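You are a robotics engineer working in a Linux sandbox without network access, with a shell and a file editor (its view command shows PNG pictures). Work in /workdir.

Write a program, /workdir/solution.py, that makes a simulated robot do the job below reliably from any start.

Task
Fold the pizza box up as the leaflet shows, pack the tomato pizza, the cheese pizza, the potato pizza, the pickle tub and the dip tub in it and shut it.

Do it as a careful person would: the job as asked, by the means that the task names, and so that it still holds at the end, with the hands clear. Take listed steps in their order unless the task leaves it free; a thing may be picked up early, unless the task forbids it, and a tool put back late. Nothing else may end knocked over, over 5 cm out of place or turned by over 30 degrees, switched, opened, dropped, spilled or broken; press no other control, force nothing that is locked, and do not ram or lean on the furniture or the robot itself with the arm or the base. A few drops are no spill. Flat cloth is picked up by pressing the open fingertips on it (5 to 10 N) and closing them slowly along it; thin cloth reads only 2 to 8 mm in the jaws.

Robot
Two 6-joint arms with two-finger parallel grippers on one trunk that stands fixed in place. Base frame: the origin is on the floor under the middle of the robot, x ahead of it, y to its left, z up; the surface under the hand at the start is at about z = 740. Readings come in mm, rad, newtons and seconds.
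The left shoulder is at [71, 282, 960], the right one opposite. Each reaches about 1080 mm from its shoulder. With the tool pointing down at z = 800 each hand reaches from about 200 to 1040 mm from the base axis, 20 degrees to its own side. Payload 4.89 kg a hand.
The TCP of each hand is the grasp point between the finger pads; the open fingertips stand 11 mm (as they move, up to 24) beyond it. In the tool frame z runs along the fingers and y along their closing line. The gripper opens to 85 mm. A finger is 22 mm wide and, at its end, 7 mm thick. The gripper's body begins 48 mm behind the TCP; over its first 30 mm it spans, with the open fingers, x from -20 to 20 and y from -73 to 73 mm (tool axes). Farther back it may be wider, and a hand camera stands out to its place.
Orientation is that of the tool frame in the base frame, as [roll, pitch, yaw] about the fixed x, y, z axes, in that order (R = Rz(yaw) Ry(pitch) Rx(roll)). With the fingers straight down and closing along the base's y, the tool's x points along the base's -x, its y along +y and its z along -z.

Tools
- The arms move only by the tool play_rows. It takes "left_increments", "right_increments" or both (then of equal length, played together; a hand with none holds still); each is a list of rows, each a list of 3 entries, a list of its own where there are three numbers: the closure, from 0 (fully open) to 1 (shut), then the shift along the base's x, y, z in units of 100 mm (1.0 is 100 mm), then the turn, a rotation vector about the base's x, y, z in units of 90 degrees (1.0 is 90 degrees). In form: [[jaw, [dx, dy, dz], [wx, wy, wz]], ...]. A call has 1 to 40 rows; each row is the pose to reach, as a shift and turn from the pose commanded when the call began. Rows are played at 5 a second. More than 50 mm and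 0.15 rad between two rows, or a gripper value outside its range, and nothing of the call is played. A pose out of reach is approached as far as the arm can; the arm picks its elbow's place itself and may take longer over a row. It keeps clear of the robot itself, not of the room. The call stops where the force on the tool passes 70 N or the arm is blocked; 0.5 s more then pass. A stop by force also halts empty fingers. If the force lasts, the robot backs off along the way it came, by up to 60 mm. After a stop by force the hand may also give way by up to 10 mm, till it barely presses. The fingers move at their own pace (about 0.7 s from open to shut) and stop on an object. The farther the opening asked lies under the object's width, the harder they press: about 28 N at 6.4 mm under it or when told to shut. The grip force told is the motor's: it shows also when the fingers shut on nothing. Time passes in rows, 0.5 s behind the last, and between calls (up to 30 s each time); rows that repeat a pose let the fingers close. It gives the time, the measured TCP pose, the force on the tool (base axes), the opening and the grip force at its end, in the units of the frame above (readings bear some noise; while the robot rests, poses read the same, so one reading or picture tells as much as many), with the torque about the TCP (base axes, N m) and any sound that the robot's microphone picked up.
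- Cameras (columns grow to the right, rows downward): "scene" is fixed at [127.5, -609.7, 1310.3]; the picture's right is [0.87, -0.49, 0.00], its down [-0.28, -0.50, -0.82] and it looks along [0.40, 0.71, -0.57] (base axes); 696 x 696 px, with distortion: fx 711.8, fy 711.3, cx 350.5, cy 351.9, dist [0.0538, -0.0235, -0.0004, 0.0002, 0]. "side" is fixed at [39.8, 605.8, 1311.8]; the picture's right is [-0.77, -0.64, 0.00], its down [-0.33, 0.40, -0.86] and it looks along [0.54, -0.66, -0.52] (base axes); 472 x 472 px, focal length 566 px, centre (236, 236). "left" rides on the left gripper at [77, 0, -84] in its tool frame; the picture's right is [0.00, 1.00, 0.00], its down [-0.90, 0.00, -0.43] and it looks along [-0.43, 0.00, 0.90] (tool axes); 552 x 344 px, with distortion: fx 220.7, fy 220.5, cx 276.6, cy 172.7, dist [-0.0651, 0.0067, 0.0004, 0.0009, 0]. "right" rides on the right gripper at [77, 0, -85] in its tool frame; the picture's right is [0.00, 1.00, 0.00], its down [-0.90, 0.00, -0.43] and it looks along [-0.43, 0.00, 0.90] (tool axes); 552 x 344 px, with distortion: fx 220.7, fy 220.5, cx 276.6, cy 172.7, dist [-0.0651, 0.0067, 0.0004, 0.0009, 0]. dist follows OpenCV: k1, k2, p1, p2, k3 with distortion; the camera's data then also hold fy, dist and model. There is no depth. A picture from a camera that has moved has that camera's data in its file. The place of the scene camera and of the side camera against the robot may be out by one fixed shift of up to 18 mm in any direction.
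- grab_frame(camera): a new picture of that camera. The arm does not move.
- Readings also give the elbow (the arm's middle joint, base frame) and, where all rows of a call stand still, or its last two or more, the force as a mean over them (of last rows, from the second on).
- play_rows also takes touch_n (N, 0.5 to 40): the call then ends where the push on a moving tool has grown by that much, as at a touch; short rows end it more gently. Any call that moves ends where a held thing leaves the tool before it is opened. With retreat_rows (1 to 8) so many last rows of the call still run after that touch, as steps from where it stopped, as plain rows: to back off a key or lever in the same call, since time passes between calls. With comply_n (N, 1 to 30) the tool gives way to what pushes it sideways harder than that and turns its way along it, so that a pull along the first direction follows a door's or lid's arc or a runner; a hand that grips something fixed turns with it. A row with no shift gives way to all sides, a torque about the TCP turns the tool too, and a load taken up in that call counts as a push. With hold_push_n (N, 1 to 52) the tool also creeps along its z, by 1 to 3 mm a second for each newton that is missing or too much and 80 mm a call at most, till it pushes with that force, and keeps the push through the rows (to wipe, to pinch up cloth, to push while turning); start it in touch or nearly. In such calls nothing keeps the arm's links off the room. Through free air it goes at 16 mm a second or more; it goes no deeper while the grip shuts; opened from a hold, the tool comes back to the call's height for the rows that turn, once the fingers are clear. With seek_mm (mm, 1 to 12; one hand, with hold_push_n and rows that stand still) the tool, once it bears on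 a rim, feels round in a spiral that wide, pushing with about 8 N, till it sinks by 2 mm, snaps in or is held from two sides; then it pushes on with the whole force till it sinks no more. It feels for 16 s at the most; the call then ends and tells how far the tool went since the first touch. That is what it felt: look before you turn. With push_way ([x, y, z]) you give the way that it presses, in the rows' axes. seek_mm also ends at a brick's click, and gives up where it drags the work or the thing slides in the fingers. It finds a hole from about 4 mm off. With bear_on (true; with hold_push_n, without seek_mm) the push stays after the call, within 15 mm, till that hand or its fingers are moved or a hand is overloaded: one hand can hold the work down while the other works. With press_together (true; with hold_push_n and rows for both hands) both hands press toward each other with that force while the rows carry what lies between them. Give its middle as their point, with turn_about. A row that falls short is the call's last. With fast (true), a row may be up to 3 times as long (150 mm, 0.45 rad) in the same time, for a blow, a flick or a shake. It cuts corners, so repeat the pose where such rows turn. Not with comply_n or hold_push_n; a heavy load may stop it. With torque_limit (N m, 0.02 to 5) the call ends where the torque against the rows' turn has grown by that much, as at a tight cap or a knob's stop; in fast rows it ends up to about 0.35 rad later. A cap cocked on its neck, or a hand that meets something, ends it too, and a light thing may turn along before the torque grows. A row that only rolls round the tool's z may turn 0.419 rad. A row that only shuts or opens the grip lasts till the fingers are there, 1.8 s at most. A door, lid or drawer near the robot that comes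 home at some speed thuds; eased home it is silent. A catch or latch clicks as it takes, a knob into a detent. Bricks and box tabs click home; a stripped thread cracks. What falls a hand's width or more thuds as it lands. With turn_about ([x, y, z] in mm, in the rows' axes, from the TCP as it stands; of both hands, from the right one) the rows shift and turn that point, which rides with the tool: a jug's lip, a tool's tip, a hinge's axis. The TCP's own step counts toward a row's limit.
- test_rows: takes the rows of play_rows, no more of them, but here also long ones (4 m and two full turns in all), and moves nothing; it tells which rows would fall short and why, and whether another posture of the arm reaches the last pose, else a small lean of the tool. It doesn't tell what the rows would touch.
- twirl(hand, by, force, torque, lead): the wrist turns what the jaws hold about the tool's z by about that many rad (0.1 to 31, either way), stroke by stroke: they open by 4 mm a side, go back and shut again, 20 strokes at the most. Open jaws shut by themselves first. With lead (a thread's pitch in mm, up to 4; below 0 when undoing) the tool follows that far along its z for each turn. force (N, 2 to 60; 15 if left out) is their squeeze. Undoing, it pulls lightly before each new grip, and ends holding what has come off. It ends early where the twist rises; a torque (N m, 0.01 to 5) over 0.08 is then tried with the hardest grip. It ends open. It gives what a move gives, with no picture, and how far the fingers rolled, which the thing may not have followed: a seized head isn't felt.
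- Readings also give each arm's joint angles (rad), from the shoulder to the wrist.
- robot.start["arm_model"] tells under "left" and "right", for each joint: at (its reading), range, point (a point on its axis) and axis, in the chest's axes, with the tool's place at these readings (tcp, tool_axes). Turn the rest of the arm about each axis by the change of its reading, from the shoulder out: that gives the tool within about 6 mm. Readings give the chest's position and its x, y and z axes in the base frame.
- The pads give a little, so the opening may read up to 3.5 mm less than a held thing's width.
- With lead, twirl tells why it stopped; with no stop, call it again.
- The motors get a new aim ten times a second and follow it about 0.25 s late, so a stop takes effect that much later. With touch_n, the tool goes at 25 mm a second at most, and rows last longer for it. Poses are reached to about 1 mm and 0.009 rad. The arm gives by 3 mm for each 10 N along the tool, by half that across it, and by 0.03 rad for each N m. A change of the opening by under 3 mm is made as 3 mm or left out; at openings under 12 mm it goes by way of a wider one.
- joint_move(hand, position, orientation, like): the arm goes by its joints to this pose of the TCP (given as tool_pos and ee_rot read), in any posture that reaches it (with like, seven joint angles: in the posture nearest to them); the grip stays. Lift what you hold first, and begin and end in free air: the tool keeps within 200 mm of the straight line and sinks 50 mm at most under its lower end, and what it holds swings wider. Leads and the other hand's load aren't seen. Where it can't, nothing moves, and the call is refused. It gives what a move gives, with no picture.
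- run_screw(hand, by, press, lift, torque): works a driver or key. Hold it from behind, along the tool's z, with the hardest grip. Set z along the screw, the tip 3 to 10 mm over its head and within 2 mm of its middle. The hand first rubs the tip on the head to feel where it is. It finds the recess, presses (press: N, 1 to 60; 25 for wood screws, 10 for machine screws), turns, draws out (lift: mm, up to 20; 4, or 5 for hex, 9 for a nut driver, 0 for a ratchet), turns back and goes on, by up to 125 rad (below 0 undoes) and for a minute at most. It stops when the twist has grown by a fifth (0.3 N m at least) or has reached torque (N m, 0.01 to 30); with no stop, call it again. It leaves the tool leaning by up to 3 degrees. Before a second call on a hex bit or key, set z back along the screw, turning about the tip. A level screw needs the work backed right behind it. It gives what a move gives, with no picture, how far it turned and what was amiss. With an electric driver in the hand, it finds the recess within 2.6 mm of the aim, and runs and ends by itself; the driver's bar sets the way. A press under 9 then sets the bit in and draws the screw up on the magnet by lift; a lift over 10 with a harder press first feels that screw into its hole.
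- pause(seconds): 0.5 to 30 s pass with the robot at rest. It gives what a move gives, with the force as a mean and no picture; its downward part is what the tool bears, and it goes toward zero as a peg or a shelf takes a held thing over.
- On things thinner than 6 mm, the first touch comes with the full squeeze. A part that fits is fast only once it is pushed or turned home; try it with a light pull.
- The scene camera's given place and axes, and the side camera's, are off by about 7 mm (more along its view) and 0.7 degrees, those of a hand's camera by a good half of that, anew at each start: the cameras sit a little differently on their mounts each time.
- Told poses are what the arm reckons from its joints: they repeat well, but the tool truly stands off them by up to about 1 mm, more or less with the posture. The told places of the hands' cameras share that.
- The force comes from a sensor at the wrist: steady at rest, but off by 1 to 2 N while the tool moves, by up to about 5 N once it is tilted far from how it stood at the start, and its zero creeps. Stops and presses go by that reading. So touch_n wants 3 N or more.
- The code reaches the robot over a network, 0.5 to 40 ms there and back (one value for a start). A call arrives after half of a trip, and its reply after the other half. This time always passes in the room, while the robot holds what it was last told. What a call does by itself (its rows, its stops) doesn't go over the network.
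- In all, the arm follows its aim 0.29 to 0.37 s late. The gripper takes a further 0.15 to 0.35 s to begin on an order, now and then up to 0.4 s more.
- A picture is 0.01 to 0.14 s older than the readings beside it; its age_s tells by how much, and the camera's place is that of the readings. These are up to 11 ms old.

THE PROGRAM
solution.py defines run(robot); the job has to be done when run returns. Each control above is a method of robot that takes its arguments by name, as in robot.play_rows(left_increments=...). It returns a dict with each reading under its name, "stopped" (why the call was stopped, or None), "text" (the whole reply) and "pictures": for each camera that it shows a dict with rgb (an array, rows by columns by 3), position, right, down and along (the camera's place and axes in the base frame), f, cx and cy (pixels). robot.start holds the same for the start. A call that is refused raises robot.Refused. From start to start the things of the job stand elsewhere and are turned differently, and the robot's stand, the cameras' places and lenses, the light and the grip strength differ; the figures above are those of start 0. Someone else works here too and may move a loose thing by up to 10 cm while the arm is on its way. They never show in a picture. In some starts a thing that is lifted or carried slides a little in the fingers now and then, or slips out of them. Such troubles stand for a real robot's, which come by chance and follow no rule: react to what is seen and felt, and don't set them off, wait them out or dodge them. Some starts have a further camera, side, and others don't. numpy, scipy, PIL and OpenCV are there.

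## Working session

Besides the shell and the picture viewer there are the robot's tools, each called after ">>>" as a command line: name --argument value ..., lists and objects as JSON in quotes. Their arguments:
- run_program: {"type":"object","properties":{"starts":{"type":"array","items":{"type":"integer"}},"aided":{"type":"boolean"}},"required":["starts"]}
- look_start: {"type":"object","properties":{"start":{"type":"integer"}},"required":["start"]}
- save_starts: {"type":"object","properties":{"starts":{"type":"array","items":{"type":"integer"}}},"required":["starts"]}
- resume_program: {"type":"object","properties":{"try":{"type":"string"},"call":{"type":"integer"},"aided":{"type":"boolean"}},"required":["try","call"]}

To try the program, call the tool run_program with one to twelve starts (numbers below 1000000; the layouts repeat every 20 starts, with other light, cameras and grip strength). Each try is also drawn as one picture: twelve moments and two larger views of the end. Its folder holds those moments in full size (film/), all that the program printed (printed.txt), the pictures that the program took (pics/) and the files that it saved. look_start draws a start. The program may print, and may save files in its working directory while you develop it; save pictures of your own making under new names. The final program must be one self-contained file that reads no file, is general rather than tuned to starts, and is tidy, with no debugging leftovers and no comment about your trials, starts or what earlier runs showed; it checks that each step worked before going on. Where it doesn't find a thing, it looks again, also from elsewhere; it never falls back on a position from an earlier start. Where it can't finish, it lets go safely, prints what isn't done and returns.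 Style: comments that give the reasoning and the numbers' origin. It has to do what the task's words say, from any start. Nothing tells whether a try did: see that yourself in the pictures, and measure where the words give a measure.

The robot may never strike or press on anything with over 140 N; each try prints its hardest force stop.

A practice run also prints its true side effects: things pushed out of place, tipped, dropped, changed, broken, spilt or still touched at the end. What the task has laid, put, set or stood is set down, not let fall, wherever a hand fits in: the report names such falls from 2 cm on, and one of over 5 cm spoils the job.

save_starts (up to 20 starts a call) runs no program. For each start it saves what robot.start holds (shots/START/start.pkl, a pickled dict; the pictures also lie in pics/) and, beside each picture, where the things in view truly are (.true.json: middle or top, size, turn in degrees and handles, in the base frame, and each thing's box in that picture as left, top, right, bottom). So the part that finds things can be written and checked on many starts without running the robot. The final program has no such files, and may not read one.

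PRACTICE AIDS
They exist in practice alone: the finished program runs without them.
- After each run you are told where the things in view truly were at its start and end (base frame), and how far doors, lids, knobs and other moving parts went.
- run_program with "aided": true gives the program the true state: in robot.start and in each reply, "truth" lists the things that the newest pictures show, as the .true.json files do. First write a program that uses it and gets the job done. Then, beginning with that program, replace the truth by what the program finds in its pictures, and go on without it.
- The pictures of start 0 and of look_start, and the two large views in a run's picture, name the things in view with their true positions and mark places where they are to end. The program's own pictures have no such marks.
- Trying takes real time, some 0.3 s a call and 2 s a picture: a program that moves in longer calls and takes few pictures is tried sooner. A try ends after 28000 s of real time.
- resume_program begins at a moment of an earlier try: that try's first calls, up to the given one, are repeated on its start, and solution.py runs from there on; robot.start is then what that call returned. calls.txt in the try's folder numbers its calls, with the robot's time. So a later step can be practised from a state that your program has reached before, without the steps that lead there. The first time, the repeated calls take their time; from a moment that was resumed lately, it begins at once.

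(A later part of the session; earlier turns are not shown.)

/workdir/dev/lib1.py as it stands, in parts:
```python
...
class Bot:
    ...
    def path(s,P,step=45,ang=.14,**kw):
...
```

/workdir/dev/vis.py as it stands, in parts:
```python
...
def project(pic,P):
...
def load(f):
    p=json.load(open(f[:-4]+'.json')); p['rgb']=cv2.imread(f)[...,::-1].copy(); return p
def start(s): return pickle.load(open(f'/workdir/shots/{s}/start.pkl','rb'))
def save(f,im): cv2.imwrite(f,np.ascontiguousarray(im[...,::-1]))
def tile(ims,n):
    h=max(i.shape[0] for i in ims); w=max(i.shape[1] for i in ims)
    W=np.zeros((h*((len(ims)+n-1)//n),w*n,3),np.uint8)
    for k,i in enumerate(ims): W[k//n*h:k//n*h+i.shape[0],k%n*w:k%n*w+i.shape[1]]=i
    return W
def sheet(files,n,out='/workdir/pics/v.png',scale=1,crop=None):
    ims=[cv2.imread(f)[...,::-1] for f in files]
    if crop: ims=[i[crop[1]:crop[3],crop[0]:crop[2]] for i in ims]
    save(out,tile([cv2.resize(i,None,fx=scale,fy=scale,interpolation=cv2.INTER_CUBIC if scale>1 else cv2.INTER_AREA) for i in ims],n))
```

View /workdir/start0/pics/000_scene.png

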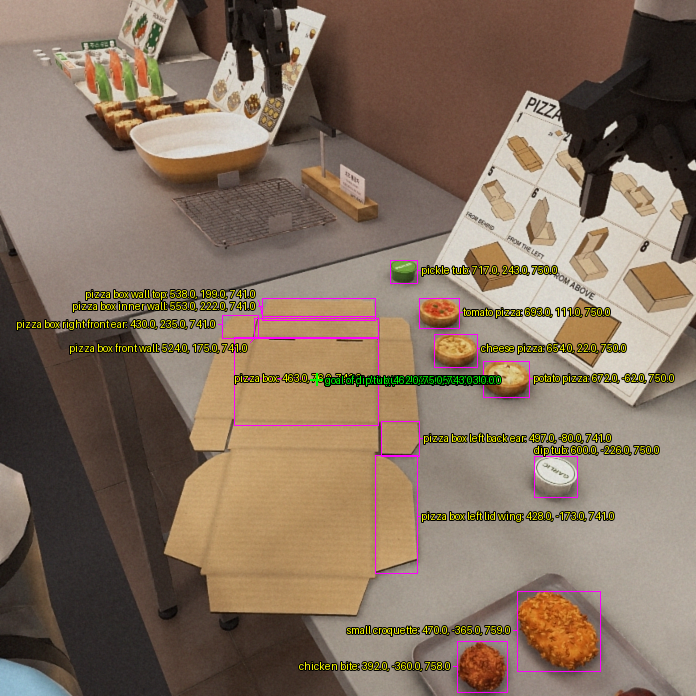

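```bash
cd /workdir; ls runs/042_start0/pics runs/042_start11/pics; cat runs/042_start0/box.json; echo; cat runs/042_start0/pics/001_left.json 2>/dev/null | head -c 1500; echo; python -c "
import sys; sys.path.insert(0,'dev')
from vis import *
import glob
fs=[]
for s in (0,27,11):
    f=sorted(glob.glob(f'runs/042_start{s}/pics/*.png')); f=[x for x in f if '000_' not in x]; fs+=f[:6]
print(fs)
sheet(fs,3,scale=.9)
"
```

```text
runs/042_start0/pics:
000_left.json
000_left.png
000_right.json
000_right.png
000_scene.json
000_scene.png
000_side.json
000_side.png
002_left.json
002_left.png
003_right.json
003_right.png
006_left.json
006_left.png
007_right.json
007_right.png
009_left.json
009_left.png
010_right.json
010_right.png
013_right.json
013_right.png
024_right.json
024_right.png
033_left.json
033_left.png

runs/042_start11/pics:
000_left.json
000_left.png
000_right.json
000_right.png
000_scene.json
000_scene.png
000_side.json
000_side.png
002_left.json
002_left.png
003_right.json
003_right.png
006_left.json
006_left.png
007_right.json
007_right.png
009_left.json
009_left.png
010_right.json
010_right.png
013_right.json
013_right.png
026_right.json
026_right.png
035_left.json
035_left.png
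{"name": "pizza box", "centre": [463.0, 76.0, 741.0], "size": [173.0, 183.0, 3.0], "yaw": 148.0, "tilt": 0, "foot_top_z": [740.0, 743.0]}

['runs/042_start0/pics/002_left.png', 'runs/042_start0/pics/003_right.png', 'runs/042_start0/pics/006_left.png', 'runs/042_start0/pics/007_right.png', 'runs/042_start0/pics/009_left.png', 'runs/042_start0/pics/010_right.png', 'runs/042_start27/pics/002_left.png', 'runs/042_start27/pics/003_right.png', 'runs/042_start27/pics/006_left.png', 'runs/042_start27/pics/007_right.png', 'runs/042_start27/pics/009_left.png', 'runs/042_start27/pics/010_right.png', 'runs/042_start11/pics/002_left.png', 'runs/042_start11/pics/003_right.png', 'runs/042_start11/pics/006_left.png', 'runs/042_start11/pics/007_right.png', 'runs/042_start11/pics/009_left.png', 'runs/042_start11/pics/010_right.png']
```

View /workdir/pics/v.png

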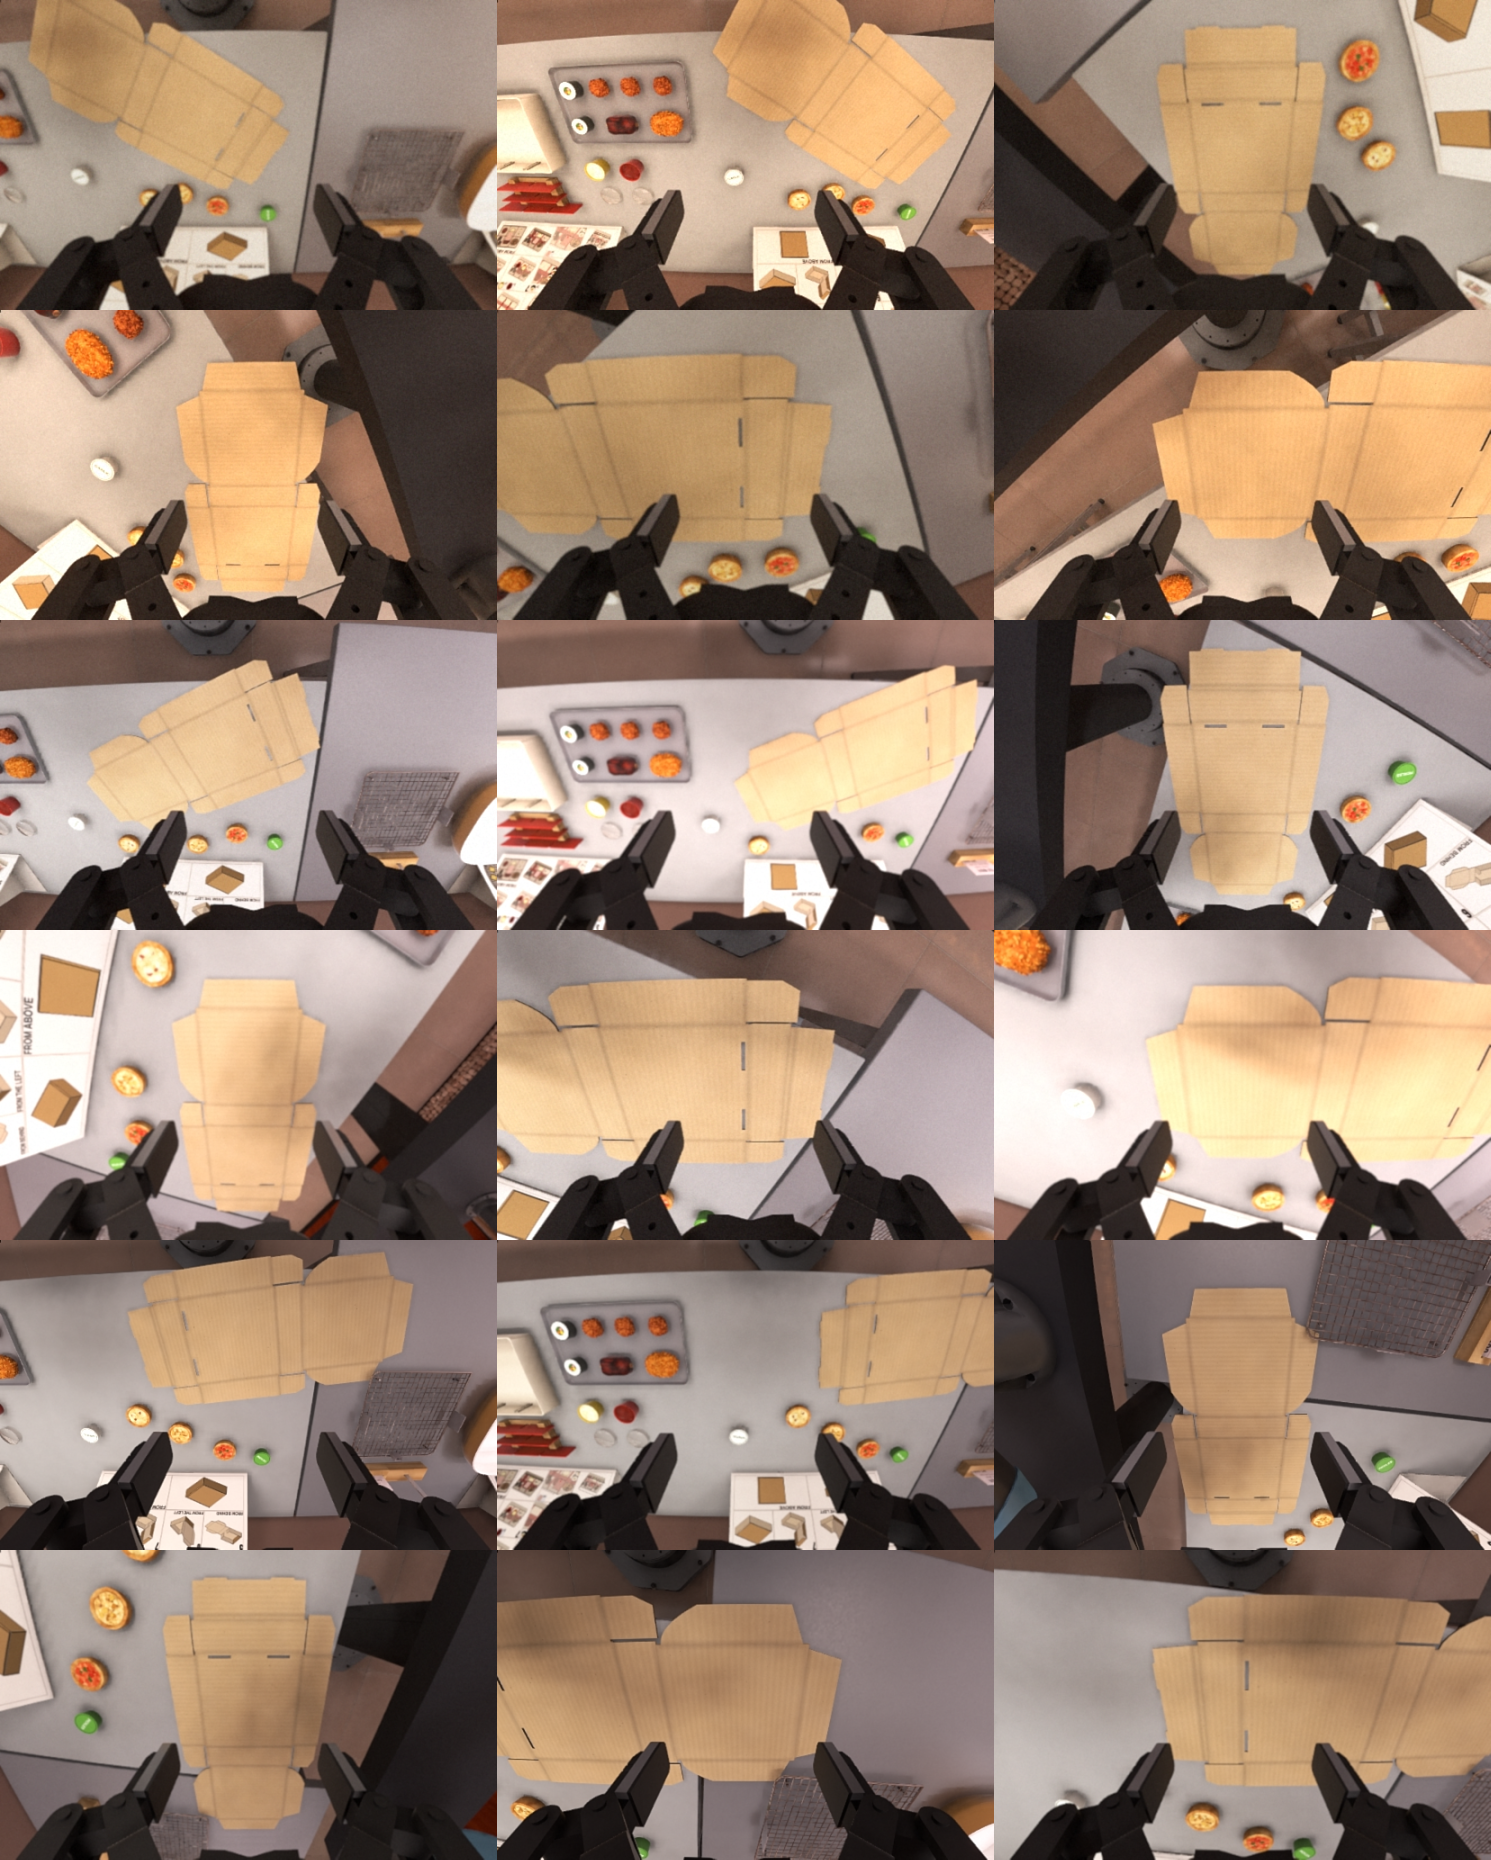

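```bash
cd /workdir; cat runs/042_start0/pics/002_left.json; echo; python - <<'E'
import sys; sys.path.insert(0,'dev')
from vis import *
import json
# orthophoto in the box frame from the low views
def orthobox(pic,c,yaw,res=.5,z=743):
    ys=np.arange(-215,375,res); xs=np.arange(150,-150,-res)
    a=np.radians(yaw); B=np.array([[np.cos(a),-np.sin(a),0],[np.sin(a),np.cos(a),0],[0,0,1]])
    G=np.stack(np.broadcast_arrays(xs[:,None],ys[None,:],0.),-1)@B.T+[c[0],c[1],z]
    u=project(pic,G).astype(np.float32)
    return cv2.remap(pic['rgb'],u[...,0],u[...,1],cv2.INTER_CUBIC)
ims=[]
for s in (2,):
    T=json.load(open(f'runs/042_start{s}/box.json'))
    for f in ('006_left','007_right','010_right'):
        ims.append(orthobox(load(f'runs/042_start{s}/pics/{f}.png'),T['centre'],T['yaw']))
save('pics/v.png',tile(ims,1))
d=start(0); print(d.keys()); print(json.dumps(d['arm_model'])[:1800])
E
```

```text
{"position": [353.2, 190.5, 1154.8], "right": [0.0022, 1.0, 0.0026], "down": [0.9026, -0.0031, 0.4306], "along": [0.4306, 0.0014, -0.9026], "f": 220.7, "cx": 276.6, "cy": 172.7, "fy": 220.5, "dist": [-0.0651, 0.0067, 0.0004, 0.0009, 0], "model": "radial", "age_s": 0.122}
dict_keys(['stopped', 'text', 't', 'left_tool_pos', 'left_ee_rot', 'left_ft_force', 'left_torque', 'left_width', 'left_grip_force', 'left_joint angles', 'left_elbow', 'right_tool_pos', 'right_ee_rot', 'right_ft_force', 'right_torque', 'right_width', 'right_grip_force', 'right_joint angles', 'right_elbow', 'chest position', 'chest axes', 'pictures', 'arm_model'])
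{"left": {"at": [-0.07837, -0.0665, 0.0, 1.86558, 1.79821, 1.5708, -0.07906], "range": [[-2.96706, 2.96706], [-1.65806, 1.95477], [0.0, 0.0], [0.03491, 2.86234], [-1.15192, 4.76475], [-2.96706, 2.96706], [-3.05433, 3.05433]], "point": [[60.0, 420.0, 0.0], [70.8, 282.4, 0.0], [70.8, 282.4, 0.0], [32.4, 410.8, 424.1], [413.1, 440.7, 335.3], [423.0, 314.1, 335.3], [522.6, 321.9, 235.2]], "axis": [[0.0, 0.0, -1.0], [-0.0782, 0.9969, 0.0], [0.0, 0.0, 0.0], [-0.0782, 0.9969, 0.0], [0.0782, -0.9969, 0.0], [0.9969, 0.0782, -0.001], [0.001, 0.0002, 1.0]], "slides": [false, false, false, false, false, false, false], "tcp": [522.5, 321.9, 93.2], "tool_axes": [[-1.0, 0.0007, 0.001], [0.0007, 1.0, -0.0002], [-0.001, -0.0002, -1.0]]}, "right": {"at": [0.05149, 0.11833, 0.0, 1.65021, 1.76854, 1.56975, 0.05131], "range": [[-2.96706, 2.96706], [-1.65806, 1.95477], [0.0, 0.0], [0.03491, 2.86234], [-1.15192, 4.76475], [-2.96706, 2.96706], [-3.05433, 3.05433]], "point": [[60.0, -420.0, 0.0], [52.9, -282.2, 0.0], [52.9, -282.2, 0.0], [109.7, -410.4, 422.0], [493.6, -390.7, 345.0], [487.0, -263.8, 345.0], [586.9, -258.6, 245.0]], "axis": [[0.0, 0.0, 1.0], [-0.0514, 0.9987, 0.0], [0.0, 0.0, 0.0], [-0.0514, 0.9987, 0.0], [0.0514, -0.9987, 0.0], [-0.9987, -0.0514, -0.0001], [0.0, 0.001, -1.0]], "slides": [false, false, false, false, false, false, false], "tcp": [586.9, -258.5, 103.0], "tool_axes": [[-1.0, -0.0001, 0.0], [-0.0001, 1.0, 0.001], [0.0, 0.001, -1.0]]}}
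```

View /workdir/pics/v.png

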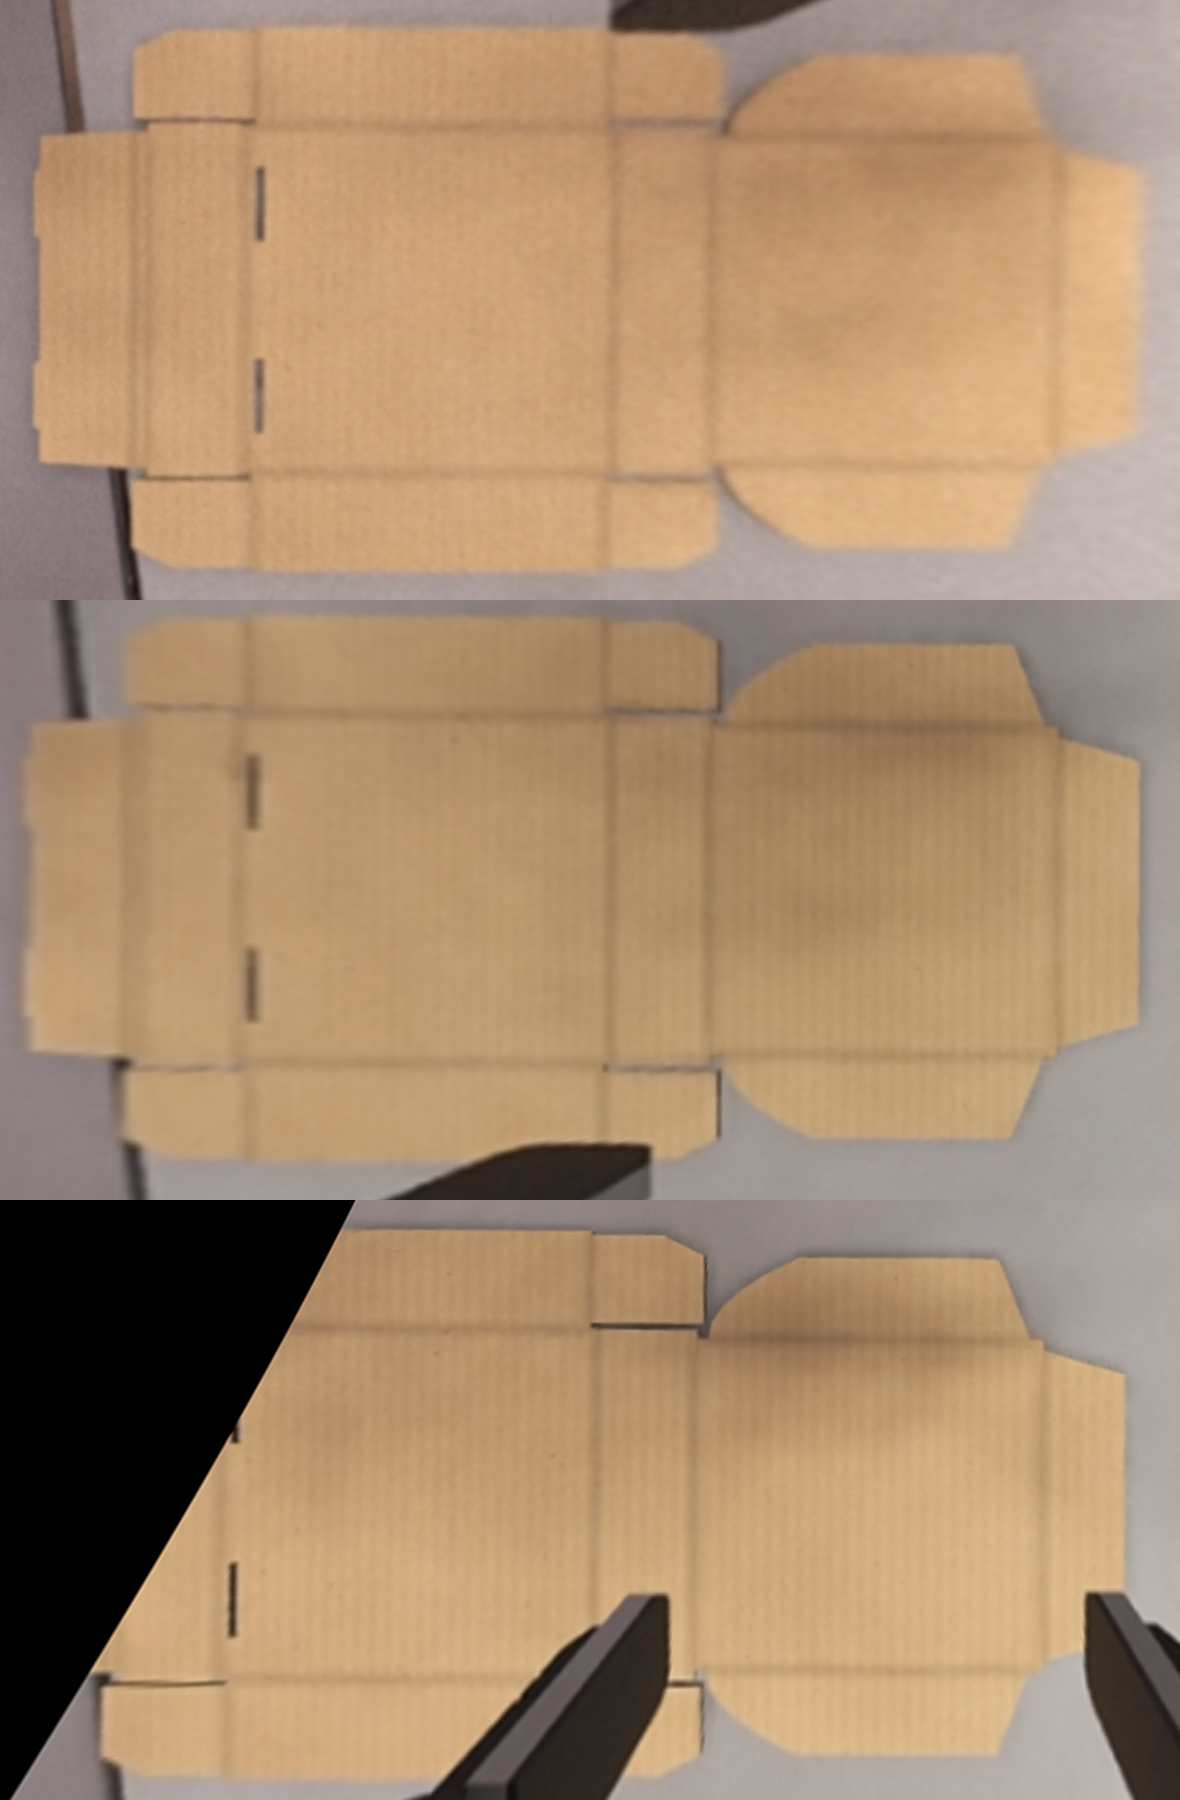

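```bash
cd /workdir; for r in 025_start6 025_start1 030_start6 035_start6 036_start6 038_start6; do echo $r $(ls runs/$r/pics | grep png | grep -v -e scene -e side | sed 's/.png//' | tr '\n' ' '); done
```

```text
025_start6 000_left 000_right 016_right 020_right 035_right 039_right 043_right 047_right 056_left 060_left 069_left 074_left 075_right 077_left 078_right 080_left 081_right 084_left 085_right 087_left 088_right 090_left 091_right 093_left 094_right
025_start1 000_left 000_right 016_right 020_right 038_right 042_right 046_right 050_right 059_left 063_left 071_left 083_left 089_left 090_right 092_left 093_right 095_left 096_right 098_left 099_right 101_left 102_right 105_left 106_right 108_left 109_right
030_start6 119_left 122_left 125_right 126_left
035_start6 132_right 136_right 137_left 140_right 141_left 145_right 147_right 148_left 150_right 151_left 153_right 154_left 157_left 160_right 161_left 163_right 167_right 168_left 171_right 172_left 176_right 178_right 179_left 181_right 182_left 184_right 185_left 188_left 191_right 192_left 194_right 197_right 198_left 202_right 203_left
036_start6 206_left 210_left 215_left 217_right 222_right 226_right 228_right 233_right 237_right 239_left 244_left 248_left 250_right 254_right 259_right
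038_start6 276_left 280_left 281_right 284_left 285_right 287_left 288_right 290_left 292_left 293_right 295_left 296_right 298_left 299_right 302_left 303_right 305_left 306_right 310_left 311_right
```

```bash
cd /workdir; python - <<'E'
import sys; sys.path.insert(0,'dev')
from vis import *
L=[('025_start6','020_right'),('025_start6','039_right'),('025_start6','047_right'),('025_start6','056_left'),('025_start6','060_left'),('025_start6','093_left'),('030_start6','125_right'),('035_start6','160_right'),('035_start6','202_right'),('036_start6','210_left'),('036_start6','254_right'),('038_start6','311_right')]
sheet([f'runs/{a}/pics/{b}.png' for a,b in L],3)
E
```

```text
(no output)
```

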